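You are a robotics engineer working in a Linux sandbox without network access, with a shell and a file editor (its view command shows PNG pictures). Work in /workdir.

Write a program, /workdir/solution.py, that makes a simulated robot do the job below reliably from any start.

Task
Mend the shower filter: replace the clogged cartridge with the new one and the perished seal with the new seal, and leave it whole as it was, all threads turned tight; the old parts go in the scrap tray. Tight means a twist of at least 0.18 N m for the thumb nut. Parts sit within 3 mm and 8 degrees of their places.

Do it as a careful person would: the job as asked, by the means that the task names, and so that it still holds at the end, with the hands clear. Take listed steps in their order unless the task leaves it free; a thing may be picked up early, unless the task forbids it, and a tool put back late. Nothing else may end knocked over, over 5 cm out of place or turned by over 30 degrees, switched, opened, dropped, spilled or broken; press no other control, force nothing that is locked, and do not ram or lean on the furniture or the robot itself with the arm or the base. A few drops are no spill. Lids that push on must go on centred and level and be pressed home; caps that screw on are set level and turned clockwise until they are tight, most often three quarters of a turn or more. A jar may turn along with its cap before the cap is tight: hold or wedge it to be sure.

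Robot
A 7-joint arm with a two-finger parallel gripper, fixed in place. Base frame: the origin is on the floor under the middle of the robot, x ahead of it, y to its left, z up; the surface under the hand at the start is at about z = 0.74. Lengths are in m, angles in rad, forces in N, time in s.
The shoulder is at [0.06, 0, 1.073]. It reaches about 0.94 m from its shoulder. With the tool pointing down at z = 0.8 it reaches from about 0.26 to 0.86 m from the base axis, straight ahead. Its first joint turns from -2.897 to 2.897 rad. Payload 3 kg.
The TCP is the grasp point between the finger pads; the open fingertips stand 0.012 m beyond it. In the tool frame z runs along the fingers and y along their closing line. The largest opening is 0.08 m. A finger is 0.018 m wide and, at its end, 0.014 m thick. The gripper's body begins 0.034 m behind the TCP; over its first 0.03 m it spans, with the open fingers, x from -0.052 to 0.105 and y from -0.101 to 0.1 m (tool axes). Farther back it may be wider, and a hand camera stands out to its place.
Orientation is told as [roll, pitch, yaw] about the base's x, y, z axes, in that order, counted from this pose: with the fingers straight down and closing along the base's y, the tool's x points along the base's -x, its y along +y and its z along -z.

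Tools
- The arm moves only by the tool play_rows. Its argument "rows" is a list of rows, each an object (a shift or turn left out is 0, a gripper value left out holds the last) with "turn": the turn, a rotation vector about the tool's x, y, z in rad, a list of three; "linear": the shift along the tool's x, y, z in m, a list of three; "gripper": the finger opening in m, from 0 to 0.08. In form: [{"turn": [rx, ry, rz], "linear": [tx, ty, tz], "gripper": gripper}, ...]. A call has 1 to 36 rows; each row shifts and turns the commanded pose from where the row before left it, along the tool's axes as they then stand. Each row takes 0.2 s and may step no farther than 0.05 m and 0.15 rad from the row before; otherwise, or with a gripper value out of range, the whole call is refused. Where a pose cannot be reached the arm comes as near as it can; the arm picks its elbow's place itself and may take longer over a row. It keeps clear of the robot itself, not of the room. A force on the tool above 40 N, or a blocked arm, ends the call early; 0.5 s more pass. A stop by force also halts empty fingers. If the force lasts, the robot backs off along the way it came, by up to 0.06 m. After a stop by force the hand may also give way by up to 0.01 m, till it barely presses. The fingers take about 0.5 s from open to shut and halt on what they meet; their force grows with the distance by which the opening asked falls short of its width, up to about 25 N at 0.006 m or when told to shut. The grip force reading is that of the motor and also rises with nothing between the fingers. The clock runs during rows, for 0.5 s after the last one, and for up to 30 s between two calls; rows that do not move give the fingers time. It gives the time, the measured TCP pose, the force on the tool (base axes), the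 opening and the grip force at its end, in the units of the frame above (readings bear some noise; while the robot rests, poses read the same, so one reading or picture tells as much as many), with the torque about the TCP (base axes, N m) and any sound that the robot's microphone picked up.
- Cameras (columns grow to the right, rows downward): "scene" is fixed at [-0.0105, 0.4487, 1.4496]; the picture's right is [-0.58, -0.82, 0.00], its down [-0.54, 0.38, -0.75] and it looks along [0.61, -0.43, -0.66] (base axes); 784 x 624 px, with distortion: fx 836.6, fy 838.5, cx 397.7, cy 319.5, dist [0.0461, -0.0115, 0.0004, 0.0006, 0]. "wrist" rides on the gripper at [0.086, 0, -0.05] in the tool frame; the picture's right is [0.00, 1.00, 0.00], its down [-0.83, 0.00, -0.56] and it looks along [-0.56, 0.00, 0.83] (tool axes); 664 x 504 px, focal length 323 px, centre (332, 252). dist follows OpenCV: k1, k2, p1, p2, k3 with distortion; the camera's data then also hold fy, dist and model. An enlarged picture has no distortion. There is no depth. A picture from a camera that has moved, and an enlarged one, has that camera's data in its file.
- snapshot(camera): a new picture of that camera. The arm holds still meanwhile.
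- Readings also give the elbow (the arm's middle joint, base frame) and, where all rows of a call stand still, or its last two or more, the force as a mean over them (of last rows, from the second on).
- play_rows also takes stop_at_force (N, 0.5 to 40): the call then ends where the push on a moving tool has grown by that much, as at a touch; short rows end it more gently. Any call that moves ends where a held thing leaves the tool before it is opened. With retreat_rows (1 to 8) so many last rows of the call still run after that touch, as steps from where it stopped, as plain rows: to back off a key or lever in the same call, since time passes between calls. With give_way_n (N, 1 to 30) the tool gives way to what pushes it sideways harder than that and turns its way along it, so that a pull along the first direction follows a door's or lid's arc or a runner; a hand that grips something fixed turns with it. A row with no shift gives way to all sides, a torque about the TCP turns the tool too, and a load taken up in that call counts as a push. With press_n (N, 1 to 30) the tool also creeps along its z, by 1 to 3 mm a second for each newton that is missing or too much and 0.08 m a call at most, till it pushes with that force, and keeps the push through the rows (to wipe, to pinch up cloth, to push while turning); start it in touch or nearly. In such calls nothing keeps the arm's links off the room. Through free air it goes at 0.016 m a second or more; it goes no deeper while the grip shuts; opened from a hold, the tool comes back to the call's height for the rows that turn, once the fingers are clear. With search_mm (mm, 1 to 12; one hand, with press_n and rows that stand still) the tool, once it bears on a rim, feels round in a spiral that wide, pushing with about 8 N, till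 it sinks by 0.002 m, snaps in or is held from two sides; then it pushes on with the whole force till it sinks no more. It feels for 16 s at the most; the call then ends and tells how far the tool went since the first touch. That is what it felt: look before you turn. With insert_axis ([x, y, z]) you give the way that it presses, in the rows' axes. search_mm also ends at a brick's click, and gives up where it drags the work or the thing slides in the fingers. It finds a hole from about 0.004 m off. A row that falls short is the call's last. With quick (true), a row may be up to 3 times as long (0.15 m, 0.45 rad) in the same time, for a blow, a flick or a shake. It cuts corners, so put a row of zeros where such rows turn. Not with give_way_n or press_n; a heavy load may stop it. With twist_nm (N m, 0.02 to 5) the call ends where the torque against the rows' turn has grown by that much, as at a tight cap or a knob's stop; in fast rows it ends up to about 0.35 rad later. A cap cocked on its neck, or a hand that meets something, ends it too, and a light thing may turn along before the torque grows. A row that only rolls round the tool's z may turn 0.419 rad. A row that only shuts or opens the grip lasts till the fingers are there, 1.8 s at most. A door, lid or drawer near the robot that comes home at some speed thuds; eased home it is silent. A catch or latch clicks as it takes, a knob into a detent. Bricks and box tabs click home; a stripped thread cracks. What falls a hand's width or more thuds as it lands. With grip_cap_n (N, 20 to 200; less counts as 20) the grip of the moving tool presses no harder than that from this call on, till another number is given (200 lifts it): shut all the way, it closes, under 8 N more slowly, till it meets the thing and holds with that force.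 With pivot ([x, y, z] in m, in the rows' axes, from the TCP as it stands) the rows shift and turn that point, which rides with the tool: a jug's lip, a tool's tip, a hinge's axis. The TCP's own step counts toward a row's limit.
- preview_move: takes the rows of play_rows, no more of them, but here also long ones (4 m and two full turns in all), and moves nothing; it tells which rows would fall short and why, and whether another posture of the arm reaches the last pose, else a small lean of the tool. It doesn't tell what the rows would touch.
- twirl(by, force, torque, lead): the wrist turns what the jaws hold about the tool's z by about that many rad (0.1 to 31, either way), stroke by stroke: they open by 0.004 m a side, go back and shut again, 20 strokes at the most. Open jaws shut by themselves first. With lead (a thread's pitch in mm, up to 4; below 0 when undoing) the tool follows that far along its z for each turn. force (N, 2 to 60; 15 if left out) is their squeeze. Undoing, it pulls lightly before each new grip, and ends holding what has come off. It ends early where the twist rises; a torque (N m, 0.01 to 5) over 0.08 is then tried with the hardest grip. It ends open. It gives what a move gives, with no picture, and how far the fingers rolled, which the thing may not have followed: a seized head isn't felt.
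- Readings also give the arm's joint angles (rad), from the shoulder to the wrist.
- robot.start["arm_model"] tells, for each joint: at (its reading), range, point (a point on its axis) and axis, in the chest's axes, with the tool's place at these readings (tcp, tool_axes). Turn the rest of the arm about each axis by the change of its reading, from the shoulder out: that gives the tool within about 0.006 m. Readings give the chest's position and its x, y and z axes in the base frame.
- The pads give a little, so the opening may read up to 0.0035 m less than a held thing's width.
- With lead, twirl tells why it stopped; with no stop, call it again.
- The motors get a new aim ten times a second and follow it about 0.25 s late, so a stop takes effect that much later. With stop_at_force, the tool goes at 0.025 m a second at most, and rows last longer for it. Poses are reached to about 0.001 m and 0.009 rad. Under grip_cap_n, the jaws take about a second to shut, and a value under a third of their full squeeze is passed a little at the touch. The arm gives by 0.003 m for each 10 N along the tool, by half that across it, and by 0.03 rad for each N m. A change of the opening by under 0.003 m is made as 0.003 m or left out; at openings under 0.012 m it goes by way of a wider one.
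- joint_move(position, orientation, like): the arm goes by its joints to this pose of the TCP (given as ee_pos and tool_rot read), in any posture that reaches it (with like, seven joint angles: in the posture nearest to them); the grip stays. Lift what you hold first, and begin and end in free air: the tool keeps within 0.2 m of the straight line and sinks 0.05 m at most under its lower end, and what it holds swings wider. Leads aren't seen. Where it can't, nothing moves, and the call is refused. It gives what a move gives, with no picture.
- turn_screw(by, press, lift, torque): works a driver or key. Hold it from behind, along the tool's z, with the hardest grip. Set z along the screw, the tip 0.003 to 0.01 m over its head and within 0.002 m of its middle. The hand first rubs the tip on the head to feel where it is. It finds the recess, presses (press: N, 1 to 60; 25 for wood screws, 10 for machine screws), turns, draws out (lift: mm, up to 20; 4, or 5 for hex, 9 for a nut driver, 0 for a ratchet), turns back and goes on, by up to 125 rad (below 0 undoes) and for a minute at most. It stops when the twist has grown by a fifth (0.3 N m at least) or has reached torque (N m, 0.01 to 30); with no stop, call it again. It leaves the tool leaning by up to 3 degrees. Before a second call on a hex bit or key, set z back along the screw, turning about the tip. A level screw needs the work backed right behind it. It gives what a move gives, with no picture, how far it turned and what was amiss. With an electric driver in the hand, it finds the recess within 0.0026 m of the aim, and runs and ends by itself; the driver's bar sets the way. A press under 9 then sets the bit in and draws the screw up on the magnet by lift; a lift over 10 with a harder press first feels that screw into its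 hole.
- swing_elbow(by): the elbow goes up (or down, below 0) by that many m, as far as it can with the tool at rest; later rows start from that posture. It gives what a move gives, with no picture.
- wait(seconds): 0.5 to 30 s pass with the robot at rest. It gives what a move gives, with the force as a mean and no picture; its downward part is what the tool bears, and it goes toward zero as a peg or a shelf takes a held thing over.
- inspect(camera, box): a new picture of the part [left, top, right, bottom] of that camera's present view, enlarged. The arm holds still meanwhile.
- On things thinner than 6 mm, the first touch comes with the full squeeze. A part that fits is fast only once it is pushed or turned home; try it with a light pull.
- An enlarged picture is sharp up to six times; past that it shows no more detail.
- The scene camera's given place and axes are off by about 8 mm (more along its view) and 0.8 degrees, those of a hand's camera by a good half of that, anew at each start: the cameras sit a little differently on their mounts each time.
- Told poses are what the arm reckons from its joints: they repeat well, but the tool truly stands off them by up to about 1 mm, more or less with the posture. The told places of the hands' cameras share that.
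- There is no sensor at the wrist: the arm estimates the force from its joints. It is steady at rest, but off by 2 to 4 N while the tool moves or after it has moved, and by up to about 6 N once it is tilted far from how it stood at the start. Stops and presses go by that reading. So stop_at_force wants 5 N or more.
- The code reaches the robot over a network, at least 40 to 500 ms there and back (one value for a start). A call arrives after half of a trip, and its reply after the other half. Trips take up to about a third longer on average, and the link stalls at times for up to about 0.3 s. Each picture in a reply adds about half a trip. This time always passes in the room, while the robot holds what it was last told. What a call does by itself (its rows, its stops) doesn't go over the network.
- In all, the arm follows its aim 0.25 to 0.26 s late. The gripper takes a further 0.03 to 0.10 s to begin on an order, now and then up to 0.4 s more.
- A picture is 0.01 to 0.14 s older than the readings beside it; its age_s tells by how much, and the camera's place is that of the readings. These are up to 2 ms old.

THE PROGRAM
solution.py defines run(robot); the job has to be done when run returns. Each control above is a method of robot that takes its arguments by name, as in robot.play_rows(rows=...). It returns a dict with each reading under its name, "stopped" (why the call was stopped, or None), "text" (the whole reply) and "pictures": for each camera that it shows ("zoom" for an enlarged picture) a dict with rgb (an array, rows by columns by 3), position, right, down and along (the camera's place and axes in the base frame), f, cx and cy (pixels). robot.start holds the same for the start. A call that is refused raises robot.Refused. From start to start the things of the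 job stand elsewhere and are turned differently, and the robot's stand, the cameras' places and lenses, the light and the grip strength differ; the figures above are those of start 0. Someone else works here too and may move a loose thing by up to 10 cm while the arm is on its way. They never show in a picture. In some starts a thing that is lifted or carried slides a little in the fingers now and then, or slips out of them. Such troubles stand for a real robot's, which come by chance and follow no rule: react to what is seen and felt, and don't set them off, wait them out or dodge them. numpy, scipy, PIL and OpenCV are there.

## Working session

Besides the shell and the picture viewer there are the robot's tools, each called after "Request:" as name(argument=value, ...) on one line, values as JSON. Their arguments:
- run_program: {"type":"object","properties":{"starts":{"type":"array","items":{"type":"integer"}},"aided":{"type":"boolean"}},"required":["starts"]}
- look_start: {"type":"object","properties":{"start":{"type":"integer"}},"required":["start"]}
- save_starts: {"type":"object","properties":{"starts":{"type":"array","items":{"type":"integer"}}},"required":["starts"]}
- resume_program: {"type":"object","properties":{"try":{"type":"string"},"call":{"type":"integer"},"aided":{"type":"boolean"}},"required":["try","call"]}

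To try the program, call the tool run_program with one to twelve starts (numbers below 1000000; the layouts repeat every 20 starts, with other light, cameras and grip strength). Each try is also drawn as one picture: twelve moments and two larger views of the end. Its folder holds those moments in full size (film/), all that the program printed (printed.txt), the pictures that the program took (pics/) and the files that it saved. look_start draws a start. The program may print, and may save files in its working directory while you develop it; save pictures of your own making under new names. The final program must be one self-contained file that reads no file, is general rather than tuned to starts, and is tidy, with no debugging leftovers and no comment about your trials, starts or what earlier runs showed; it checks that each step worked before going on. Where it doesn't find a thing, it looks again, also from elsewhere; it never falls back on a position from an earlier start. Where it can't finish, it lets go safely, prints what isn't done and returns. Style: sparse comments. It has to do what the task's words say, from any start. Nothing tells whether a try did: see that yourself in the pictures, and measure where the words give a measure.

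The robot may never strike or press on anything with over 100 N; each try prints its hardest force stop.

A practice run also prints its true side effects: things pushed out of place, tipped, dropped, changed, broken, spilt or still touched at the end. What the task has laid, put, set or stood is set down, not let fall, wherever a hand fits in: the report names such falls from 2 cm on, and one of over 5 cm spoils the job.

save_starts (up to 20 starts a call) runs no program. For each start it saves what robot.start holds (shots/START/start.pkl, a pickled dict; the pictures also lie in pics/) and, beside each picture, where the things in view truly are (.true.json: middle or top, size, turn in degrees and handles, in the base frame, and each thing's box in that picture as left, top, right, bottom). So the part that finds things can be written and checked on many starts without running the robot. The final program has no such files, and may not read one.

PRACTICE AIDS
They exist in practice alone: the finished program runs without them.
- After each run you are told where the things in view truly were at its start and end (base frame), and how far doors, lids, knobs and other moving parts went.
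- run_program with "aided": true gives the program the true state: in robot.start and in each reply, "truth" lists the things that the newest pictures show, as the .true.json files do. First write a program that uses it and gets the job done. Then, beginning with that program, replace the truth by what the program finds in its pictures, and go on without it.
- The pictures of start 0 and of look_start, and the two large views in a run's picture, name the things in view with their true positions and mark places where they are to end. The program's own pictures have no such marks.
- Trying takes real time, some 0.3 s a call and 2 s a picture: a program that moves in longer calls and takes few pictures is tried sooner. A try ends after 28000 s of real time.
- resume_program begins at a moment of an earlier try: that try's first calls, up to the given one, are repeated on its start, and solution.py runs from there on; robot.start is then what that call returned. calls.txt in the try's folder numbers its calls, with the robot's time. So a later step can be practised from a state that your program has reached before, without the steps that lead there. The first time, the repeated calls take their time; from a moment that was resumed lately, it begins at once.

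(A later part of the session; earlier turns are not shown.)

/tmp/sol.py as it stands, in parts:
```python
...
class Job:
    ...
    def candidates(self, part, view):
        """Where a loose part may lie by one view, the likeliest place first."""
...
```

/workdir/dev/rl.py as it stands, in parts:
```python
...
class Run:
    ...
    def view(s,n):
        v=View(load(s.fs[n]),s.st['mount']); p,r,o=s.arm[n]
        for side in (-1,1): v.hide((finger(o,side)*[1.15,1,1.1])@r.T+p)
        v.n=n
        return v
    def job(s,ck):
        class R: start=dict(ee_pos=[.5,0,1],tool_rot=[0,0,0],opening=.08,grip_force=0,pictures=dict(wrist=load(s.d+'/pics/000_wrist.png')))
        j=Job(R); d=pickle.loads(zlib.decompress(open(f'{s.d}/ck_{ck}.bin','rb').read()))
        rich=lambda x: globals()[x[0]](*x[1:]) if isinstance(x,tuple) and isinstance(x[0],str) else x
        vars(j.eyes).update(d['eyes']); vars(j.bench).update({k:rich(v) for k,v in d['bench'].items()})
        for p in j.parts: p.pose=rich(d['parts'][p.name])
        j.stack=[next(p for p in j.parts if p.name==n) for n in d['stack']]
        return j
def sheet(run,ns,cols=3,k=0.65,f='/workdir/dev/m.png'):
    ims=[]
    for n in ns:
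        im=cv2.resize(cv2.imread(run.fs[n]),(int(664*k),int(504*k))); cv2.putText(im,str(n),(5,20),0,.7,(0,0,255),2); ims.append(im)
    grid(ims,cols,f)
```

```bash
cd /workdir && sed -n 1,380p src/c_job.py
```

```text
@dataclass(eq=False)
class Part:
    name: str
    shape: Shape
    seat: float  # its underside above the table, when it is in the filter
    hold: float  # the TCP above its underside
    soft: bool = False
    pose: Pose = None

    @property
    def gape(self):
        return min(2 * self.shape.radius + 0.014, 0.08)


LOOKOUTS = (((0.42, 0.10), 0.0), ((0.45, 0.22), 0.6), ((0.47, -0.10), -0.5))
HOVER = 0.045
STROKE_FROM, STROKE = -1.4, 4.2
LEAD = PITCH * STROKE / (2 * np.pi)
THREAD = 7 * MM
BEARING_DOWN = 6 * MM  # presses the filter on the table, so that it does not turn with the nut
TIGHT = 0.19
CONVINCING = 0.45  # the twist readings are noisy, so their excess over TIGHT has to add up to this
SURE = 0.45


class Job:
    def __init__(self, robot):
        self.robot, self.arm, self.bench = robot, Arm(robot), Bench()
        self.eyes = Eyes(robot, self.arm)
        self.nut = Part('thumb nut', NUT, 0.140, 0.0135)
        self.cover = Part('cover', COVER, 0.045, 0.080)
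        self.old_seal = Part('perished seal', seal(GREY), 0.131, 0.0135)
        self.new_seal = Part('new seal', seal(RED), 0.131, 0.0135, soft=True)
        self.old_cartridge = Part('clogged cartridge', cartridge(BROWN), 0.089, 0.0355)
        self.new_cartridge = Part('new cartridge', cartridge(WHITE), 0.089, 0.0355)
        self.stack = [self.old_cartridge, self.cover, self.old_seal, self.nut]
        self.parts = self.stack + [self.new_cartridge, self.new_seal]
        self.held = self.in_hand = None

    # What stands where

    def on_rod(self, part, rise=0.0):
        return Pose(at(self.bench.plate.xy, self.bench.level + part.seat + part.shape.height / 2 + rise), UP)

    def resting(self, part, xy, axis=UP):
        return Pose(at(xy, self.bench.ground(xy) + part.shape.half_height(axis)), axis)

    def set_plate(self, plate):
        self.bench.plate = plate
        for part in self.stack:
            part.pose = Pose(at(plate.xy, (part.pose or self.on_rod(part)).centre[2]), UP)

    def others(self, part):
        return [p for p in self.parts if p.pose is not None and p is not part and p is not self.held]

    def room(self, without=None):
        return Room(self.bench, [(p.shape, p.pose) for p in self.others(without)])

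    def held_pose(self):
        arm = self.arm
        return Pose(arm.position + arm.rot @ self.in_hand.centre, arm.rot @ self.in_hand.axis)

    def slant(self):
        """The angle between the held part and the fingers."""
        return self.held.shape.tilt(-self.in_hand.axis)

    def moving_points(self, opening):
        held = [shape_points(self.held.shape, self.in_hand)] if self.held else []
        return np.vstack([hand_points(opening)] + held)

    # Looking

    def look(self):
        view = self.eyes.look()
        if self.held:
            view.hide(shape_points(self.held.shape, self.held_pose()))
        return view

    def look_at(self, part, centre, margin=0.02):
        """A close view of a part, with the parts in front of it masked out."""
        view = self.eyes.look(centre, part.shape.size + margin)
        for other in self.others(part) if part not in self.stack + [self.held] else []:
            if np.linalg.norm(other.pose.centre - view.origin) < np.linalg.norm(centre - view.origin):
                view.hide(shape_points(other.shape, other.pose))
        return view

    def survey(self):
        """Finds everything, and calibrates the hand's camera on the filter."""
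        arm, bench = self.arm, self.bench
        arm.move(at(arm.aim, bench.level + 0.36), speed=0.15, opening=0.08)
        for shift in ((0, 0), (0.05, 0.08), (-0.03, -0.12), (0.1, 0)):
            views = []
            for xy, yaw in LOOKOUTS:
                arm.move(at(np.add(xy, shift), bench.level + 0.36), tool(yaw), speed=0.2, opening=0.08)
                views.append(self.look())
            plate = find_filter(views, bench.level)
            if plate is not None and self.measure_filter(plate, views) and self.find_trays(views):
                break
        else:
            raise Trouble('the filter and the trays were not found')
        bench.survey(views)
        for part in (self.new_cartridge, self.new_seal):
            part.pose = next(iter(self.candidates(part, views[2])), None)

    def measure_filter(self, plate, views):
        arm, bench, close = self.arm, self.bench, []
        for yaw, height in ((2.9, 0.26), (1.4, 0.195), (0.0, 0.26), (STROKE_FROM, 0.195)):
            arm.move(at(plate.xy, bench.level + height), tool(azimuth(plate.xy) + yaw), speed=0.2)
            close.append(self.look())
        views += close
        _, plate, level = calibrate(views, plate, bench.level, 0.004)
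        whole = Pose(at(plate.xy, level + WHOLE_MIDDLE), UP)
        if min(fit_shape(WHOLE, whole, [view], np.zeros(6), reach=0.002).score for view in close) < 0.4:
            return False
        touch = self.old_seal.seat + TIP
        arm.move(at(plate.xy, level + 0.195), opening=self.nut.gape)
        if arm.feel(at(plate.xy, level + touch + 0.01)) or not arm.feel(at(plate.xy, level + touch - 0.014), speed=0.006):
            arm.move(at(plate.xy, level + 0.26))
            return False
        level = arm.position[2] - touch
        arm.move(at(plate.xy, level + 0.195))
        self.eyes.mount, plate, bench.level = calibrate(views, plate, level, 0.0002)
        self.set_plate(plate)
        return True

    def find_trays(self, views):
        bench = self.bench
        bench.tray, green = find_rectangle(views, TRAY_SIZE, bench.level + 0.008, [GREEN], bench.plate.xy, 0.45)
        bench.scrap, metal = find_rectangle(views, SCRAP_SIZE, bench.level + SCRAP_RIM, [METAL], bench.plate.xy, 0.45)
        return min(green, metal) > 0.35

    def check_plate(self):
        """Measures anew where the filter stands; tells how far it has moved."""
        bench, old = self.bench, self.bench.plate
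        for attempt in range(3):
            view = self.look()
            plate, share = fit_plate(old, bench.level, view)
            if share < 0.55:
                rough = find_rectangle([view], PLATE_SIZE, bench.level + PLATE_TOP, [DARK], old.xy, 0.12)[0]
                plate, share = max((plate, share), fit_plate(rough, bench.level, view, 0.012), key=lambda f: f[1])
            if share > SURE:
                self.set_plate(plate)
                return apart(plate.xy, old.xy)
            self.travel(at(old.xy, bench.level + 0.28), tool(azimuth(old.xy) + 1.3 * attempt))
        raise Trouble('the filter is not to be seen')

    def check_scrap(self):
        bench, old = self.bench, self.bench.scrap
        scrap, score = find_rectangle([self.look()], SCRAP_SIZE, bench.level + SCRAP_RIM, [METAL], old.xy, 0.12)
        if score < 0.3:
            scrap, score = find_rectangle([self.eyes.scene()], SCRAP_SIZE, bench.level + SCRAP_RIM, [METAL], old.xy, 0.12)
        if score > 0.3:
            bench.scrap = scrap
        return apart(bench.scrap.xy, old.xy)

    def axes_at_rest(self, part):
        ends = 1 if part.shape.reversible else 2
        step = np.pi / (16 if part is self.cover else 8)
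        return [UP, -UP][:ends] + [heading(a) for a in np.arange(0, ends * np.pi, step)]

    def candidates(self, part, view):
        """Where a loose part may lie by one view, the likeliest place first."""
        shape, bench, room, found = part.shape, self.bench, self.room(part), []
        for other in self.others(part):
            view.hide(shape_points(other.shape, other.pose))
        for spot in blobs(view, shape.colour, bench.level + shape.height / 2):
            if not bench.near_top(spot, 0.03 + shape.height):
                continue
            for axis in self.axes_at_rest(part):
                guess = slide_shape(shape, self.resting(part, spot, axis), view, 0.02 + shape.size)
                if max(bench.plate.inset(guess.centre), bench.scrap.inset(guess.centre)) < -0.01:
                    guess.score *= min(1, ground_share(shape, guess, view) / 0.6)
                if guess.score > 0.15 and room.gap(guess.centre[None] + 0.01 * UP) >= 0:
                    found.append(guess)
        found.sort(key=lambda g: -g.score - 0.15 * abs(g.axis[2]))
        return [g for i, g in enumerate(found) if all(apart(g.centre, f.centre) > shape.size for f in found[:i])]

    def refine(self, part, guess, views):
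        """Fits a part that rests as guessed."""
        rough = slide_shape(part.shape, guess, views[-1], 0.015)
        lying = abs(guess.axis[2]) < 0.9
        slack = np.array([0.005, 0.005, 0.0003, 0, 0, 0.2 * lying])
        pose = max((fit_shape(part.shape, start, views, slack) for start in (guess, rough)), key=lambda p: p.score)
        return pose if rough.score > 0.15 else Pose(guess.centre, guess.axis)

    def recognise(self, part, spot, views):
        """The pose of a part that lies near a place, or None."""
        shape = part.shape

        def merit(pose):
            return pose.score + np.mean([slide_shape(shape, pose, view, 0).score for view in views])

        guesses = [slide_shape(shape, self.resting(part, spot, axis), view, 0.04)
                   for axis in self.axes_at_rest(part) for view in views]
        guesses = sorted(guesses, key=lambda g: -g.score - 0.15 * abs(g.axis[2]))[:8]
        best = max((self.refine(part, self.resting(part, g.centre, g.axis), views) for g in guesses), key=merit)
        for guess in guesses[:4] if best.score < 0.7 and guesses[3].score > 0.15 else []:
            leaning = fit_shape(shape, guess, views, np.array([0.01] * 3 + [0.3] * 3), reach=0.008)
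            if merit(leaning) > merit(best) + 0.2:
                best = leaning
        if part is self.nut:
            facing = max(views, key=lambda v: abs(unit(v.origin - best.centre) @ best.axis))
            towards = best.axis * np.sign((facing.origin - best.centre) @ best.axis)
            best.axis = -towards if hole_contrast(shape, best, facing) > 0.3 else towards
        return best if best.score > SURE else None

    def examine(self, part, spot):
        """Looks at a place from two sides; the part's pose there, or None."""
        views = []
        for position, rot in self.viewpoints(spot, 2):
            with suppress(Blocked):
                self.travel(position, rot, 0.08)
                views.append(self.look_at(part, spot, 0.045))
        return self.recognise(part, spot, views) if views else None

    def look_on_rod(self, part):
        """Looks whether a part is on the rod, or lies beside it on the cover; sets its pose."""
        shape, seat = part.shape, self.on_rod(part)
        self.stack = [p for p in self.stack if p is not part]
        part.pose = None
        self.travel(at(seat.centre, self.bench.level + ROD_TOP + HOVER), tool(azimuth(seat.centre)), 0.08)
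        self.check_plate()
        view = self.eyes.look(seat.centre, shape.size + 0.02)
        guesses = [self.on_rod(part, rise) for rise in np.arange(0, ROD_TOP - part.seat + THREAD / 2, THREAD)]
        for sideways, tilt in ((0.001, 0.02), (0.004, 0.2)):
            slack = np.array([sideways, sideways, 0.005, tilt, tilt, 0])
            pose = max((fit_shape(shape, guess, [view], slack) for guess in guesses), key=lambda p: p.score)
            if pose.score > SURE and apart(pose.centre, seat.centre) < 0.008:
                part.pose = self.on_rod(part, pose.centre[2] - seat.centre[2])
                self.stack.append(part)
                return
        if self.cover in self.stack and shape.colour != BLUE:
            pose = self.refine(part, slide_shape(shape, seat, view, 0.035), [view])
            part.pose = pose if pose.score > SURE else None

    def overviews(self, near):
        """Views of a place, then of the whole table."""
        lookouts = self.viewpoints(at(near, self.bench.level), 2, height=0.22)
        lookouts += [(at(xy, self.bench.level + 0.36), tool(yaw + twist)) for twist in (0, 2.6) for xy, yaw in LOOKOUTS]
        for position, rot in lookouts:
            with suppress(Blocked):
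                self.travel(position, rot, 0.08)
            yield self.look()
        yield self.eyes.scene()

    def search(self, part, near):
        """Finds a part that is not where it was."""
        part.pose, tried = None, []
        if apart(near, self.bench.plate.xy) < 0.04:
            self.look_on_rod(part)
            if part.pose is not None:
                return
        for view in self.overviews(near):
            for guess in self.candidates(part, view)[:2]:
                if sum(apart(guess.centre, spot) < 0.02 for spot in tried) < 2:
                    tried.append(guess.centre)
                    part.pose = self.examine(part, guess.centre)
                    if part.pose is not None:
                        return
        raise Trouble(f'the {part.name} was not found')

    def check_grasp(self):
        """Measures how the held part sits in the fingers."""
        arm, part, known = self.arm, self.held, self.held_pose()
        view = self.look_at(part, known.centre, 0.012)
        sideways = 0 if part is self.old_seal else 0.003
        best = fit_shape(part.shape, known, [view], np.array([sideways, 0.0005, 0.003, 0.01, 0, 0]), arm.rot)
        slack = np.array([0.003, 0.0005, 0.004, 0.02, 0.1, 0])
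        if best.score < 0.7:
            for slide, swing in product((0, 0.006, 0.012), (-0.4, -0.2, 0, 0.2, 0.4)):
                spin = turn(swing * arm.rot[:, 1])
                start = Pose(arm.position + spin @ (known.centre - arm.position) + slide * arm.rot[:, 2], spin @ known.axis)
                fit = fit_shape(part.shape, start, [view], slack, arm.rot)
                best = fit if fit.score > best.score + 0.1 else best
        if best.score > 0.35:
            self.in_hand = Pose((best.centre - arm.position) @ arm.rot, best.axis @ arm.rot, best.score)

    # Planning and moving

    def sightline(self, room, centre, position, rot):
        """Whether the hand's camera sees a place from a pose."""
        eye = position + rot @ self.eyes.place
        line = centre + np.outer(np.linspace(0.15, 1, 20), eye - centre)
        return room.gap(line) >= 0

    def viewpoints(self, spot, count, height=0.09):
        """Poses that see a place from different sides."""
        room, points, options, chosen = self.room(), hand_points(0.08), [], []
        for yaw, back in product(YAWS, (0.0, 0.05, 0.1, 0.2)):
            rot = tool(azimuth(spot) + yaw)
            xy = spot[:2] - back * unit(spot[:2]) * np.sign(np.hypot(*spot[:2]) - 0.5)
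            position = at(xy, max(spot[2] + height + back / 2, room.lowest(points, xy, rot) + 0.02))
            ray = unit(((spot - position) @ rot - self.eyes.place) @ self.eyes.axes)
            if reachable(position, rot) and ray[2] > 0.88:
                hidden = not self.sightline(room, spot + 0.005 * UP, position, rot)
                cost = 0.1 * abs(yaw) + 3 * back + 2 * position[2] + hidden + self.arm.setbacks(position, rot)
                options.append((yaw, position, rot, cost))
        for _ in range(count if options else 0):
            chosen.append(min(options, key=lambda o: o[3] + sum(max(0, 1.5 - abs(o[0] - c[0])) for c in chosen)))
        return [option[1:3] for option in chosen]

    def travel(self, position, rot, opening=None):
        """Goes to a pose over whatever stands on the way; keeps a held part low."""
        arm, room = self.arm, self.room()
        opening = None if self.held else opening
        points = self.moving_points(max(arm.opening, opening or 0))
        start, end = (np.hstack([p, *yaw_and_lean(r, p)]) for p, r in ((arm.aim, arm.aim_rot), (position, rot)))
        count = int(max(apart(start, end) / 0.01, np.abs(end - start)[3:].max() / 0.08)) + 2
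        path = np.linspace(start, end, count)
        floor = np.array([room.lowest(points, p, tool(p[3], p[4:])) for p in path]) + 0.015
        if self.held:
            floor = np.maximum(floor, self.bench.level + 0.03 + np.max(points[:, 2]))
            steps = np.abs(np.subtract.outer(np.arange(count), np.arange(count)))
            path[:, 2] = np.max(floor - 2 * apart(start, end) / count * np.maximum(steps - 1, 0), axis=1)
        else:
            path[:, 2] = np.maximum(path[:, 2], floor.max() + 0.005)
        if opening is not None and abs(opening - arm.opening) > 3 * MM:
            arm.follow(path[:1], 0.12)
        else:
            opening = None
        if arm.follow(np.vstack([path, end]), 0.07 if self.held else 0.16, opening=opening):
            arm.missed.append((position, rot))
            raise Blocked('the arm met something on its way')

    def grasp_point(self, part, rot):
        """Where the TCP takes a part with palm and fingertips clear; None if the pads would miss it."""
        shape, pose = part.shape, part.pose
        body = shape_points(shape, pose)
        if abs(pose.axis[2]) > 0.97:
            position = pose.centre + (part.hold - shape.height / 2) * pose.axis * np.sign(pose.axis[2])
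        else:
            position = pose.centre + max(shape.height / 2 - 0.018, 0) * pose.axis
        position -= rot[:, 2] * max(0, 2 * MM - PALM - np.min((body - position) @ rot[:, 2]))
        position[2] = max(position[2], body[:, 2].min() + 1.4 * MM + tip_depth(rot))
        return position if np.linalg.norm(np.cross(position - pose.centre, pose.axis)) < 0.008 else None

    def plan_grasp(self, part, upright):
        """A pose and an opening from which the fingers close across the part, and a free height above it."""
        shape, pose, room, options = part.shape, part.pose, self.room(part), []
        standing = abs(pose.axis[2]) > 0.97
        yaws = azimuth(pose.centre) + YAWS if standing else azimuth(pose.axis) + np.array([0, np.pi])
        as_wanted = standing and (shape.tilt(pose.axis) < 1 or not upright)
        for leans in ([0.0], LEANS) if as_wanted else (LEANS,):
            for yaw, lean in product(yaws, leans):
                rot = tool(yaw, (0, lean))
                position = self.grasp_point(part, rot)
                if position is None or not (reachable(position, rot) and reachable(position + HOVER * UP, rot)):
                    continue
                cost = 0.004 * abs(lean) + 0.002 * abs(yaw_and_lean(rot, position)[0] - azimuth(position))
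                cost += 0.02 * upright * stance(shape, Pose((pose.centre - position) @ rot, pose.axis @ rot))[1]
                cost += 0.01 * (not self.sightline(room, pose.centre + shape.height / 2 * UP, position + HOVER * UP, rot))
                cost += 0.05 * self.arm.setbacks(position, rot)
                for opening in (part.gape, 2 * shape.radius + 0.007):
                    margin = 0.02 if part in self.stack else room.margin(hand_points(opening), position, rot)
                    options.append((margin - cost - (part.gape - opening), position, rot, opening))
            if any(option[0] > -0.05 for option in options):
                break
        if not options:
            raise Trouble(f'the {part.name} is out of reach')
        _, position, rot, opening = max(options, key=lambda option: option[0])
        hover = HOVER
        while part not in self.stack and room.margin(hand_points(opening), position + hover * UP, rot) < 0:
            hover += 0.02
        return position, rot, opening, hover

    def release_point(self, xy, rot):
        """Where the TCP is when the held part, or else a fingertip, meets the ground at a place."""
        position = self.resting(self.held, xy, rot @ self.in_hand.axis).centre - rot @ self.in_hand.centre
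        return at(position, max(position[2], self.bench.ground(xy) + tip_depth(rot)))

    def plan_release(self, spots, lean):
        """The best of some (xy, cost) spots for the held part, and the tool's turn there."""
        room, points, options = self.room(), self.moving_points(self.held.gape), []
        for (xy, cost), yaw in product(spots, YAWS[::2]):
            rot = tool(azimuth(xy) + yaw, (0, lean))
            position = self.release_point(xy, rot)
            if reachable(position, rot) and reachable(position + 2 * HOVER * UP, rot):
                margin = room.margin(points, position + 2 * MM * UP, rot)
```

```bash
cd /workdir && sed -n 381,740p src/c_job.py
```

```text
                options.append((margin - cost - 0.002 * abs(yaw) - 0.05 * self.arm.setbacks(position, rot), xy, rot))
        if not options:
            raise Trouble(f'there is no place for the {self.held.name}')
        return max(options, key=lambda option: option[0])[1:]

    # Handling

    def close_on(self, part):
        arm = self.arm
        width = 2 * part.shape.radius
        lightly = part.soft and part not in self.stack  # so that the ring's hole stays round
        asked = width - 3.6 * MM if lightly else 0
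        for _ in range(6 if lightly else 1):
            arm.grip(asked)
            squeeze, fits = arm.squeeze, -5 * MM < arm.opening - width < 2.5 * MM
            if fits and 2.6 < squeeze < (9 if lightly else np.inf):
                return True
            arm.grip(part.gape)
            asked += 0.1 * MM * np.clip(squeeze - 6, -4, 3)
        return False

    def take_hold(self, part):
        arm = self.arm
        centre = (part.pose.centre - arm.position) @ arm.rot
        self.held, self.in_hand, arm.loaded = part, Pose(centre * [1, 0, 1], part.pose.axis @ arm.rot), True

    def let_go(self):
        part, part.pose = self.held, self.held_pose()
        self.arm.grip(part.gape)
        self.held = None

    def lift_off_rod(self, part):
        arm, start = self.arm, self.arm.aim
        self.take_hold(part)
        self.stack.remove(part)
        if arm.feel(start + (ROD_TOP - part.seat + 0.012) * UP, force=25, speed=0.025) or arm.weight() > 8:
            arm.move(start, speed=0.01)
            self.let_go()
            raise Trouble(f'the {part.name} is stuck')

    def try_to_pick(self, part, upright):
        arm = self.arm
        if part.pose is None:
            self.search(part, self.bench.tray.xy)
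        position, rot, opening, hover = self.plan_grasp(part, upright)
        self.travel(position + hover * UP, rot, opening)
        for height in (hover, 0):
            expected = part.pose
            if part in self.stack:
                if height and self.check_plate() > 4 * MM:
                    return False
            else:
                found = self.refine(part, expected, [self.look_at(part, expected.centre)])
                if found.score < (SURE if height else 0.3):
                    self.search(part, expected.centre)
                    return False
                part.pose = found
                if apart(found.centre, expected.centre) > (6 * MM if height else 3 * MM):
                    return False
            if height:
                position = position + at(part.pose.centre - expected.centre, 0)
                arm.move(position + hover * UP, rot)
                if arm.feel(position, rot, speed=0.025):
                    arm.move(arm.aim + 1.5 * MM * UP, speed=0.02)
                    if arm.position[2] > position[2] + 4.5 * MM:
                        arm.missed.append((position, rot))
                        return False
        if not self.close_on(part):
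            return False
        if part in self.stack:
            self.lift_off_rod(part)
        else:
            self.take_hold(part)
            arm.move(arm.aim + 0.02 * UP, speed=0.03)
        return True

    def pick(self, part, upright):
        """Takes a part. If it has to be upright and is not, it is stood up on the table first."""
        for _ in range(10):
            if not self.try_to_pick(part, upright):
                continue
            self.check_grasp()
            if not upright or self.slant() < 0.15:
                return
            self.park(part)
        raise Trouble(f'the {part.name} could not be picked up')

    def set_down(self, xy, rot):
        arm = self.arm
        self.check_grasp()
        position = self.release_point(xy, rot)
        arm.move(position + 0.008 * UP, rot, speed=0.025, touch=8)
        if not arm.feel(position - 0.008 * UP, rot, force=5, speed=0.008):
            arm.feel(position - 0.02 * UP, rot, force=5, speed=0.008)
        self.let_go()

    def park(self, part):
        """Sets the held part on a free piece of the table, standing if that can be done."""
        spots = self.bench.free_spots(self.room(), self.arm.aim)
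        xy, rot = self.plan_release(spots, stance(part.shape, self.in_hand)[0])
        self.travel(self.release_point(xy, rot) + 0.025 * UP, rot)
        self.set_down(xy, rot)
        stands = part.shape.tilt(part.pose.axis) < 0.8
        self.arm.move(self.arm.aim + HOVER * UP)
        part.pose = self.refine(part, self.resting(part, xy), [self.look_at(part, part.pose.centre)])
        if not stands or part.pose.score < SURE:
            self.search(part, xy)
        return True

    def scrap_spots(self, part):
        """Places in the scrap tray. The seal goes to one side, to leave the middle to the cartridge."""
        spots = self.bench.scrap.world(box((-0.05, 0.05), (-0.03, 0.03), (0, 0), 0.0101)[:, :2])
        near = [xy for xy in spots if reachable(at(xy, self.bench.level + 0.13), tool(azimuth(xy)))]
        away, weight = (0.045, 0.6) if part is self.old_seal else (0.0, 0.1)
        return [(xy, weight * abs(apart(xy, np.mean(near, axis=0)) - away)) for xy in near]

    def discard(self, part):
        """Sets the held part in the scrap tray."""
        for _ in range(4):
            xy, rot = self.plan_release(self.scrap_spots(part), 0.0)
            self.travel(self.release_point(xy, rot) + 0.055 * UP, rot)
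            if self.check_scrap() < 0.008:
                break
        self.set_down(xy, rot)
        low = part.pose.centre[2] - part.shape.half_height(part.pose.axis) < self.bench.level + 0.016
        return low and self.in_scrap(part)

    def in_scrap(self, part):
        return part not in self.stack and self.bench.scrap.inset(part.pose.centre) > part.shape.radius / 2

    def scrap(self, part):
        """Once an old part is off the filter, the mending can go on without it."""
        try:
            self.bring(part, self.discard, self.in_scrap, upright=False)
        except Trouble as trouble:
            if self.held or part in self.stack:
                raise
            print(f'Not done: the {part.name} may not be in the scrap tray ({trouble}).')

    def lower_onto_rod(self, part, yaw, depth):
        """Lowers the held part over the rod; tells whether it came to less than `depth` above its seat."""
        arm, bench = self.arm, self.bench
        above = ROD_TOP - part.seat + 0.008

        def place(rise, shift=0.0):
            rot = tool(azimuth(bench.plate.xy) + yaw, (0, stance(part.shape, self.in_hand)[0]))
            position = self.on_rod(part, rise).centre - rot @ self.in_hand.centre + shift
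            return at(position, max(position[2], bench.level + ROD_TOP - PALM + 1 * MM)), rot

        def home():
            return self.held_pose().centre[2] < self.on_rod(part, depth).centre[2]

        self.travel(*place(above + 0.008))
        for shift in [0.0, 0.0] + [2 * MM * heading(a) for a in np.arange(4) * np.pi / 2]:
            if self.check_plate() > 4 * MM:
                self.travel(*place(above + 0.008))
                self.check_plate()
            self.check_grasp()
            if self.slant() > 0.15:
                break
            arm.move(*place(above, shift), speed=0.03)
            free_weight = arm.weight()
            if not arm.feel(*place(max(above - 0.016, 0), shift), force=5, speed=0.008):
                if not arm.feel(*place(min(0.005, above - 0.016), shift), speed=0.025):
                    arm.feel(*place(-0.003, shift), force=5, speed=0.008)
            if part.soft:
                arm.wring(above, 22)
            elif part is self.nut or not home():
                arm.spin(-1.2, rate=0.08, press_n=5)
            if home() or arm.held_down(free_weight):
                return True
            arm.move(at(arm.aim, place(above + 0.008)[0][2]), speed=0.025)
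            arm.move(*place(above + 0.008))
        self.park(part)
        return False

    def mount(self, part):
        """Puts the held part on the rod."""
        if not self.lower_onto_rod(part, 0.3, self.leeway(part) + 1.5 * MM):
            return False
        self.let_go()
        self.search(part, self.bench.plate.xy)
        return self.mounted(part)

    def leeway(self, part):
        """How far above its seat a part may be let go."""
        return ROD_TOP - part.seat - 5 * MM if part.soft else 2.5 * MM

    def rise(self, part):
        return part.pose.centre[2] - self.on_rod(part).centre[2]

    def mounted(self, part):
        return part in self.stack and self.rise(part) < self.leeway(part)

    def grip_on_rod(self, part, yaw, rise):
        arm = self.arm
        for _ in range(6):
            rot = tool(azimuth(self.bench.plate.xy) + yaw)
            place = self.on_rod(part, rise + part.hold - part.shape.height / 2).centre
            if np.linalg.norm(arm.position - place) < 6 * MM:
                arm.spin(azimuth(place) + yaw - arm.yaw)
            else:
                self.travel(place + 0.04 * UP, rot, part.gape)
            if self.check_plate() < 4 * MM and not arm.feel(at(self.bench.plate.xy, place[2]), rot, force=8):
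                if self.close_on(part):
                    return
            arm.move(arm.aim + 0.04 * UP)
        raise Trouble(f'the {part.name} could not be gripped')

    def fit_seal(self):
        """The seal is a tight fit on the rod, so it is pressed home with a firm grip."""
        arm, seal = self.arm, self.new_seal
        self.bring(seal, self.mount, self.mounted)
        for _ in range(4):
            rise = max(self.rise(seal), 0)
            self.grip_on_rod(seal, 0.3, rise + 1 * MM)
            arm.wring(rise + 0.012, 26)
            arm.grip(seal.gape)
            self.search(seal, self.bench.plate.xy)
            if seal not in self.stack:
                break
            if self.rise(seal) < 2 * MM:
                return
        raise Trouble('the new seal does not go home')

    def bring(self, part, deliver, arrived, upright=True):
        """Takes a part and delivers it, finding it again if it slips."""
        for _ in range(8):
            try:
                if self.held is not part:
                    self.pick(part, upright)
                if deliver(part):
                    return
            except Dropped:
                self.recover(part)
                if arrived(part):
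                    return
            except Blocked:
                continue
        raise Trouble(f'the {part.name} could not be put in its place')

    def recover(self, part):
        spot, self.held = self.held_pose().centre, None
        self.arm.grip(0.08)
        self.arm.move(at(self.arm.aim, max(self.arm.aim[2], self.bench.level + 0.12)))
        self.search(part, spot)

    # The thumb nut

    def unscrew(self):
        arm, nut = self.arm, self.nut
        for stroke in range(24):
            self.grip_on_rod(self.nut, STROKE_FROM, min(stroke * LEAD, THREAD))
            if stroke == 0:
                arm.shift(BEARING_DOWN)
            arm.spin(STROKE, LEAD + BEARING_DOWN * (stroke == 0), rate=0.3)
            rise = min((stroke + 1) * LEAD, THREAD)
            nut.pose = self.on_rod(nut, rise)
            if rise == THREAD:
                self.take_hold(nut)
                if not arm.move(arm.aim + 0.014 * UP, speed=0.01, touch=5):
                    self.stack.remove(nut)
                    return
                self.held = None
            arm.grip(nut.gape)
        raise Trouble('the thumb nut does not come off')

    def take_off_nut(self):
        try:
            self.unscrew()
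        except Dropped:
            self.recover(self.nut)
        if self.held or self.nut in self.stack:
            self.bring(self.nut, self.park, self.parked, upright=False)

    def parked(self, part):
        return part not in self.stack and apart(part.pose.centre, self.bench.plate.xy) > 0.04

    def start_thread(self, nut):
        if not self.lower_onto_rod(nut, STROKE_FROM + STROKE, THREAD + 3 * MM):
            return False
        self.let_go()
        self.stack.append(nut)
        return True

    def tightening_stroke(self, rise, readings):
        """Turns the nut in steps, short ones once it resists. Tells whether it got tight.

        The twist counts from the median of all readings, most of which are of the nut running free."""
        arm, twists, turned, excess = self.arm, [], 0.0, 0.0
        self.grip_on_rod(self.nut, STROKE_FROM + STROKE, rise)
        arm.shift(BEARING_DOWN)
        while turned < STROKE - 0.1 and excess < CONVINCING:
            step = 0.08 if max(twists[-3:], default=0) > 0.17 else 0.35
            arm.spin(-step, -LEAD * step / STROKE)
            readings.append(arm.twist())
            twists.append(readings[-1] - np.median(readings))
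            excess = max(0.0, excess + twists[-1] - TIGHT)
            turned += step
        arm.shift(-BEARING_DOWN)
        arm.grip(self.nut.gape)
        return excess >= CONVINCING

    def tighten(self):
        readings = []
        if not any(self.tightening_stroke(max(THREAD - stroke * LEAD, 0), readings) for stroke in range(16)):
            raise Trouble('the thumb nut does not get tight')
        self.look_on_rod(self.nut)
        if not self.mounted(self.nut):
            raise Trouble('the thumb nut binds before it is home')

    def put_on_nut(self):
        self.bring(self.nut, self.start_thread, lambda nut: nut in self.stack)
        self.tighten()

    # The job

    def steps(self):
        return [
            ('finding the parts', self.survey),
            ('taking off the thumb nut', self.take_off_nut),
            ('scrapping the perished seal', lambda: self.scrap(self.old_seal)),
            ('taking off the cover', lambda: self.bring(self.cover, self.park, self.parked, False)),
            ('scrapping the clogged cartridge', lambda: self.scrap(self.old_cartridge)),
            ('fitting the new cartridge', lambda: self.bring(self.new_cartridge, self.mount, self.mounted)),
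            ('putting back the cover', lambda: self.bring(self.cover, self.mount, self.mounted)),
            ('fitting the new seal', self.fit_seal),
            ('screwing the thumb nut tight', self.put_on_nut),
        ]

    def withdraw(self):
        """Sets down what the hand still holds and lifts it clear."""
        arm = self.arm
        try:
            if self.held:
                self.park(self.held)
        except (Trouble, Dropped, self.robot.Refused):
            arm.loaded = False
            arm.feel(at(arm.aim, self.bench.level + TIP))
        arm.grip(min(arm.opening + 0.014, 0.08))
        arm.move(at(arm.aim, max(arm.aim[2], self.bench.level + 0.25)))


def run(robot):
    job = Job(robot)
    steps = job.steps()
    try:
        while steps:
            steps[0][1]()
            steps.pop(0)
    except (Trouble, robot.Refused) as trouble:
        print(f'Stopped: {trouble}. Not done: {", ".join(name for name, _ in steps)}.')
    try:
        job.withdraw()
    except (Trouble, robot.Refused) as trouble:
        print(f'The hand is not clear: {trouble}.')
```

```bash
cd /workdir && cat src/z_dev.py; cat dev/rl.py; cat dev/ed.py; cat dev/lg.sh
```

```text
# ---- development hook
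import time as _time, traceback as _tb, pickle as _pk
np.set_printoptions(precision=4, suppress=True, linewidth=200)
_S = dict(n=0, depth=0, f=None, truth={}, job=None, t=0)


def _log(*a):
    _S['f'].write('  ' * _S['depth'] + ' '.join(str(x) for x in a) + '\n')
    _S['f'].flush()


def _fmt(x):
    if isinstance(x, Part): return x.name
    if isinstance(x, Pose): return f'P({x.centre} ax{np.round(x.axis, 2)} s{x.score:.2f})'
    if isinstance(x, Rectangle): return f'R({x.xy} {np.degrees(x.yaw):.1f})'
    if isinstance(x, np.ndarray): return f'rot{np.round(np.hstack(yaw_and_lean(x, [1, 0.1])), 2)}' if x.shape == (3, 3) else str(x)
    if isinstance(x, (list, tuple)): return '[' + ','.join(_fmt(y) for y in x[:6]) + ']'
    if isinstance(x, (float, np.floating)): return f'{x:.4f}'
    if isinstance(x, View): return f'v{getattr(x, "n", "")}'
    if callable(x) or isinstance(x, Shape): return '_'
    return str(x)


def _true(name):
    t = _S['truth'].get(name)
    return f"TRUE {t['centre']} yaw{t['yaw']} tilt{t['tilt']} {t['foot_top_z']} @{t['n']}" if t else ''


_NAMES = {'cover': 'filter cover'}


def _trace(owner, name, enter=True):
    fn = globals()[name] if owner is None else getattr(owner, name)

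    def wrapped(*a, **k):
        args = a if owner is None else a[1:]
        head = name + '(' + ', '.join(_fmt(x) for x in args) + ')'
        if enter: _log('>', head); _S['depth'] += 1
        try:
            r = fn(*a, **k)
        except BaseException as e:
            if enter: _S['depth'] -= 1
            _log('!', name, repr(e)); raise
        if enter: _S['depth'] -= 1
        extra, job = '', _S['job']
        part = next((x for x in args if isinstance(x, Part)), None)
        if name == 'check_grasp':
            part = job.held; extra = f'in_hand {_fmt(job.in_hand)} world {_fmt(job.held_pose())}'
        if name in ('check_plate', 'measure_filter'): extra = f"{_fmt(job.bench.plate)} {_true('filter head')}"
        if name == 'measure_filter': extra += f' level {job.bench.level:.4f} mount {job.eyes.mount}'
        if name in ('check_scrap', 'find_trays'): extra = f"{_fmt(job.bench.scrap)} {_true('scrap tray')}"
        if name in ('search', 'look_on_rod'): extra = _fmt(part.pose)
        if part and name in ('refine', 'check_grasp', 'examine', 'look_on_rod', 'search', 'candidates'): extra += ' ' + _true(_NAMES.get(part.name, part.name))
        if r is not None or extra or not enter: _log('<', name if enter else head[:90], '=', _fmt(r), extra)
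        return r
    if owner is None: globals()[name] = wrapped
    else: setattr(owner, name, wrapped)


for _n in ('survey measure_filter examine look_on_rod search try_to_pick pick set_down park discard lower_onto_rod mount bring '
           'tightening_stroke fit_seal start_thread recover unscrew tighten withdraw travel grip_on_rod lift_off_rod').split():
    _trace(Job, _n)
for _n in 'find_trays check_plate check_scrap candidates refine check_grasp plan_grasp plan_release'.split():
    _trace(Job, _n, False)
for _n in 'fit_plate find_filter hole_contrast'.split():
    _trace(None, _n, False)
_job_init, _view_init = Job.__init__, View.__init__


_RESUME = None
_steps = Job.steps


def _plain(x):
    if isinstance(x, Pose): return ('Pose', x.centre, x.axis, x.score)
    if isinstance(x, Rectangle): return ('Rectangle', x.xy, x.yaw, x.size)
    return x


def _rich(x):
    return globals()[x[0]](*x[1:]) if isinstance(x, tuple) and isinstance(x[0], str) else x


def _checkpoint(job, step):
    import zlib
    d = dict(step=step, eyes={k: v for k, v in vars(job.eyes).items() if k not in ('robot', 'arm')},
             bench={k: _plain(v) for k, v in vars(job.bench).items() if k != 'xy'},
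             parts={p.name: _plain(p.pose) for p in job.parts}, stack=[p.name for p in job.stack])
    open(f'ck_{_S["n"]}.bin', 'wb').write(zlib.compress(_pk.dumps(d)))
    _log('CHECKPOINT', _S['n'], step)


def _st(self):
    def wrap(i, fn):
        return lambda: (_checkpoint(self, i), fn())
    return [(n, wrap(i, fn)) for i, (n, fn) in enumerate(_steps(self))][_S.get('step', 0):_S.get('last', 99)]


Job.steps = _st


def _ji(self, robot):
    import zlib, base64
    if _RESUME:
        robot.start = dict(robot._r.wait(seconds=0.5), pictures=robot._r.snapshot(camera='wrist')['pictures'])
        _S['n'] = _RESUME[0] + 2
    _S['job'] = self; _job_init(self, robot)
    if _RESUME:
        d = _pk.loads(zlib.decompress(base64.b64decode(_RESUME[1])))
        _S['step'], _S['last'] = d['step'], _RESUME[2]
        vars(self.eyes).update(d['eyes']); vars(self.bench).update({k: _rich(v) for k, v in d['bench'].items()})
        for p in self.parts: p.pose = _rich(d['parts'][p.name])
        self.stack = [next(p for p in self.parts if p.name == n) for n in d['stack']]


def _vi(self, *a, **k):
    _view_init(self, *a, **k); self.n = _S['n']


Job.__init__, View.__init__ = _ji, _vi


class _Robot:
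    def __init__(self, robot):
        self._r, self.start, self.Refused = robot, robot.start, robot.Refused

    def __getattr__(self, name):
        def call(**k):
            r = getattr(self._r, name)(**k)
            _S['n'] += 1
            if r.get('pictures'):
                for t in r.get('truth', []): _S['truth'][t['name']] = dict(t, n=_S['n'])
            opts = {a: b for a, b in k.items() if a != 'rows'}
            if 'ee_pos' in r:
                extra = [l for l in r['text'].split('\n') if not l.startswith(('time', 'ee_pos', 'tool_rot', 'force:', 'ft_t', 'opening', 'grip_f', 'joint', 'elbow', 'chest', 'mean f', 'force stops', 'stops so'))]
                _log(f"#{_S['n']} {len(k.get('rows', []))}r {opts or ''} t={r['time']} p={r['ee_pos']} r={r['tool_rot']} F={r['force']} Tz={r['ft_torque'][2]} o={r['opening']} g={r['grip_force']}", *[e[:110] for e in extra])
            else:
                _log(f"#{_S['n']} {name} {opts}")
            return r
        return call


_run = run


def run(robot):
    _S['f'] = open('log.txt', 'w')
    t0 = _time.process_time()
    try:
        _run(_Robot(robot))
    except Exception:
        _log(_tb.format_exc()); print(_tb.format_exc()[-700:])
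    _log('cpu', _time.process_time() - t0)
    job = _S['job']
    _pk.dump(dict(mount=job.eyes.mount, level=job.bench.level), open('state.pkl', 'wb'))


_EXPERIMENT = False
_put_on = Job.put_on_nut


def _retention(self):
    _put_on(self)
    if not _EXPERIMENT: return
    arm = self.arm
    _log('EXPERIMENT')
    self.grip_on_rod(self.nut, 1.0, 0)
    arm.shift(BEARING_DOWN)
    for step in [-0.025] * 5 + [0.025] * 5 + [0.05] * 16:
        arm.spin(step)
        self.robot.snapshot(camera='scene')
        _log('EXP', step, arm.twist(), _S['truth'].get('thumb nut', {}).get('yaw'), _S['truth'].get('filter head', {}).get('yaw'), round(np.degrees(arm.yaw), 1))
    arm.shift(-BEARING_DOWN)
    arm.grip(self.nut.gape)


Job.put_on_nut = _retention
"""Run loader: views (with truth) by call number."""
from u import *
import re,pickle,base64,zlib
num=r'[-0-9.e]+'
def vec(s): return np.array([float(x) for x in re.findall(num,s)])
class Run:
    def __init__(s,run):
        s.d=d=f'/workdir/runs/{run}'; s.st=pickle.load(open(d+'/state.pkl','rb'))
        files=[f for f in sorted(glob.glob(d+'/pics/*.png'),key=lambda f:int(f.split('/')[-1].split('_')[0])) if '/000_' not in f]
        k=0; s.fs={}; s.arm={}; s.true={}; cur=None
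        for l in open(d+'/log.txt'):
            m=re.search(r'#(\d+) (snapshot|inspect)',l)
            if m and k<len(files): s.fs[int(m[1])]=files[k];k+=1; s.arm[int(m[1])]=cur
            m=re.search(r'#(\d+) .* p=(\[.*?\]) r=(\[.*?\]).* o=([0-9.]+)',l)
            if m: cur=vec(m[2]),Rotation.from_euler('xyz',vec(m[3])).as_matrix()@TOOL_DOWN,float(m[4])
    def view(s,n):
        v=View(load(s.fs[n]),s.st['mount']); p,r,o=s.arm[n]
        for side in (-1,1): v.hide((finger(o,side)*[1.15,1,1.1])@r.T+p)
        v.n=n
        return v
    def job(s,ck):
        class R: start=dict(ee_pos=[.5,0,1],tool_rot=[0,0,0],opening=.08,grip_force=0,pictures=dict(wrist=load(s.d+'/pics/000_wrist.png')))
        j=Job(R); d=pickle.loads(zlib.decompress(open(f'{s.d}/ck_{ck}.bin','rb').read()))
        rich=lambda x: globals()[x[0]](*x[1:]) if isinstance(x,tuple) and isinstance(x[0],str) else x
        vars(j.eyes).update(d['eyes']); vars(j.bench).update({k:rich(v) for k,v in d['bench'].items()})
        for p in j.parts: p.pose=rich(d['parts'][p.name])
        j.stack=[next(p for p in j.parts if p.name==n) for n in d['stack']]
        return j
def sheet(run,ns,cols=3,k=0.65,f='/workdir/dev/m.png'):
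    ims=[]
    for n in ns:
        im=cv2.resize(cv2.imread(run.fs[n]),(int(664*k),int(504*k))); cv2.putText(im,str(n),(5,20),0,.7,(0,0,255),2); ims.append(im)
    grid(ims,cols,f)
def edit(name, *pairs):
    f=f'/workdir/src/{name}.py'; s=open(f).read()
    for a,b in zip(pairs[::2],pairs[1::2]):
        assert s.count(a)==1,(s.count(a),a)
        s=s.replace(a,b)
    open(f,'w').write(s)
#!/bin/bash
# lg.sh run_start from to [width]: log between two call numbers
awk -v a=$2 -v b=$3 '{ if (match($0,/#[0-9]+ /)) n=substr($0,RSTART+1,RLENGTH-2)+0; if (n>=a && n<=b) print }' /workdir/runs/$1/log.txt | grep -v '> travel\|fit_plate' | sed "s/  */ /g; s/stops so far: [0-9]*, the hardest at [0-9]* N//; s/'stop_at_force'/saf/; s/stopped: force on the tool changed by as much as was asked/TOUCH/; s/, /,/g" | cut -c1-${4:-200}
```

```bash
cd /workdir/dev && cat u.py | head -30; ls ../runs/030_start18 | head -30; cat > t18.py <<'EOF'
from rl import *
import time
r=Run('030_start18')
cks=sorted(int(f.split('_')[-1][:-4]) for f in glob.glob(r.d+'/ck_*.bin')); print(cks)
for ck,ns in ((cks[3],(190,192,194,216)),(cks[-1],(358,376,379))):
    for n in ns:
        j=r.job(ck); j.stack=[p for p in j.stack if p is not j.cover]; j.cover.pose=None
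        t=time.time()
        c=j.candidates(j.cover,r.view(n))
        print(n,[(g.centre.round(3),g.axis.round(2),round(g.score,2)) for g in c[:3]],round(time.time()-t,1))
EOF
python3 t18.py; grep -n "TRUE" ../runs/030_start18/log.txt | grep -i cover | grep -E "@(19[0-9]|21[0-9]|35[0-9]|37[0-9])" | sed 's/.*TRUE/TRUE/' | uniq | head -20
```

```text
import sys,json,glob,time,types
import numpy as np, cv2
np.set_printoptions(precision=4,suppress=True,linewidth=160)
def source(*names):
    m=types.ModuleType('sol'); sys.modules['sol']=m
    text=''.join(open(f'/workdir/src/{n}.py').read() for n in names)
    open('/tmp/sol.py','w').write(text); exec(compile(text,'/tmp/sol.py','exec'),m.__dict__)
    return {k:v for k,v in m.__dict__.items() if not k.startswith('__')}
import os
globals().update(source(*[n for n in ('a_vision','b_arm','c_job') if os.path.exists(f'/workdir/src/{n}.py')]))
def load(f):
    d=json.load(open(f[:-4]+'.json')); d['rgb']=cv2.imread(f)[...,::-1]; return d
def pic(run,n,start='*',cam='*'):
    return load(sorted(glob.glob(f'/workdir/runs/{run:03d}_start{start}/pics/{n:03d}_{cam}.png'))[-1])
def truth(start):
    out={}
    for c in ('wrist','scene'):
        for t in json.load(open(f'/workdir/shots/{start%20}/pics/000_{c}.true.json'))['things']: out[t['name']]=t
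    return out
def draw(view,items,k=2,size=None,out=560):
    im=cv2.resize(view.rgb[...,::-1].astype(np.uint8),None,fx=k,fy=k,interpolation=cv2.INTER_CUBIC); al=[]
    for sh,po in items:
        p,n=sh.edges(po,view); uv=view.project(p); al.append(uv)
        for u in (uv+.5)*k-.5: cv2.circle(im,(int(round(u[0])),int(round(u[1]))),1,(0,255,255),-1)
    al=np.vstack(al) if len(al) and sum(map(len,al)) else np.array([[0,0],view.rgb.shape[1::-1]])
    c=(al.min(0)+al.max(0))/2*k; r=(size or np.ptp(al,axis=0).max()*0.6)*k
    M=np.array([[out/2/r,0,-(c[0]-r)*out/2/r],[0,out/2/r,-(c[1]-r)*out/2/r]])
    return cv2.warpAffine(im,M,(out,out),flags=cv2.INTER_LINEAR)
def grid(ims,cols,f='/workdir/dev/m.png'):
    ims=list(ims)
calls.txt
ck_0.bin
ck_103.bin
ck_119.bin
ck_136.bin
ck_154.bin
ck_176.bin
ck_39.bin
film
film.png
log.txt
pics
printed.txt
solution.py
state.pkl
[0, 39, 103, 119, 136, 154, 176]
190 [(array([0.987, 0.632, 0.769]), array([ 0.92, -0.38,  0.  ]), 0.71), (array([1.029, 0.566, 0.769]), array([-0.2 ,  0.98,  0.  ]), 0.66), (array([1.069, 0.635, 0.769]), array([-0.83, -0.56,  0.  ]), 0.63)] 2.0
192 [(array([0.546, 0.084, 0.769]), array([-0.92, -0.38,  0.  ]), 0.69), (array([0.627, 0.117, 0.769]), array([0.98, 0.2 , 0.  ]), 0.6), (array([0.68 , 0.127, 0.783]), array([-0., -0., -1.]), 0.42)] 0.9
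194 [(array([0.616, 0.108, 0.769]), array([-0.98, -0.2 ,  0.  ]), 0.62), (array([0.694, 0.13 , 0.769]), array([-1.,  0.,  0.]), 0.47)] 0.8
216 [(array([0.6  , 0.107, 0.769]), array([ 0.2 , -0.98,  0.  ]), 0.71), (array([0.701, 0.208, 0.783]), array([0., 0., 1.]), 0.28), (array([ 0.693, -0.029,  0.783]), array([0., 0., 1.]), 0.2)] 2.0
358 [(array([0.599, 0.194, 0.769]), array([-0.38,  0.92,  0.  ]), 0.7), (array([0.636, 0.055, 0.783]), array([-0., -0., -1.]), 0.53), (array([0.618, 0.14 , 0.783]), array([0., 0., 1.]), 0.38)] 0.9
376 [(array([0.54 , 0.146, 0.769]), array([ 0.92, -0.38,  0.  ]), 0.58), (array([0.937, 0.558, 0.769]), array([-0.71,  0.71,  0.  ]), 0.43), (array([0.95 , 0.446, 0.769]), array([-0.56,  0.83,  0.  ]), 0.42)] 0.8
379 [(array([0.578, 0.135, 0.783]), array([-0., -0., -1.]), 0.63), (array([0.702, 0.211, 0.783]), array([0., 0., 1.]), 0.28), (array([ 0.694, -0.026,  0.783]), array([0., 0., 1.]), 0.2)] 1.8
TRUE [0.614, 0.112, 0.769] yaw-73.0 tilt90 [0.73, 0.808] @190
TRUE [0.614, 0.112, 0.769] yaw-73.0 tilt90 [0.73, 0.808] @194
TRUE [0.614, 0.112, 0.769] yaw-73.0 tilt90 [0.73, 0.808] @198
TRUE [0.602, 0.11, 0.769] yaw-166.0 tilt90 [0.734, 0.805] @213
TRUE [0.602, 0.11, 0.769] yaw-166.0 tilt90 [0.734, 0.805] @216
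TRUE [0.621, 0.125, 0.768] yaw-164.0 tilt90 [0.734, 0.803] @350
TRUE [0.621, 0.125, 0.768] yaw-164.0 tilt90 [0.734, 0.803] @354
TRUE [0.621, 0.125, 0.768] yaw-164.0 tilt90 [0.734, 0.803] @358
```

```bash
cd /workdir/dev && cat > t18b.py <<'EOF'
from rl import *
r=Run('030_start18')
sheet(r,[190,192,194,216,358,376],cols=3,k=0.7)
EOF
python3 t18b.py; grep -n CHECKPOINT ../runs/030_start18/log.txt
```

```text
1:CHECKPOINT 0 0
51:CHECKPOINT 39 1
152:CHECKPOINT 103 2
185:CHECKPOINT 119 3
219:CHECKPOINT 136 4
256:CHECKPOINT 154 5
303:CHECKPOINT 176 6
```

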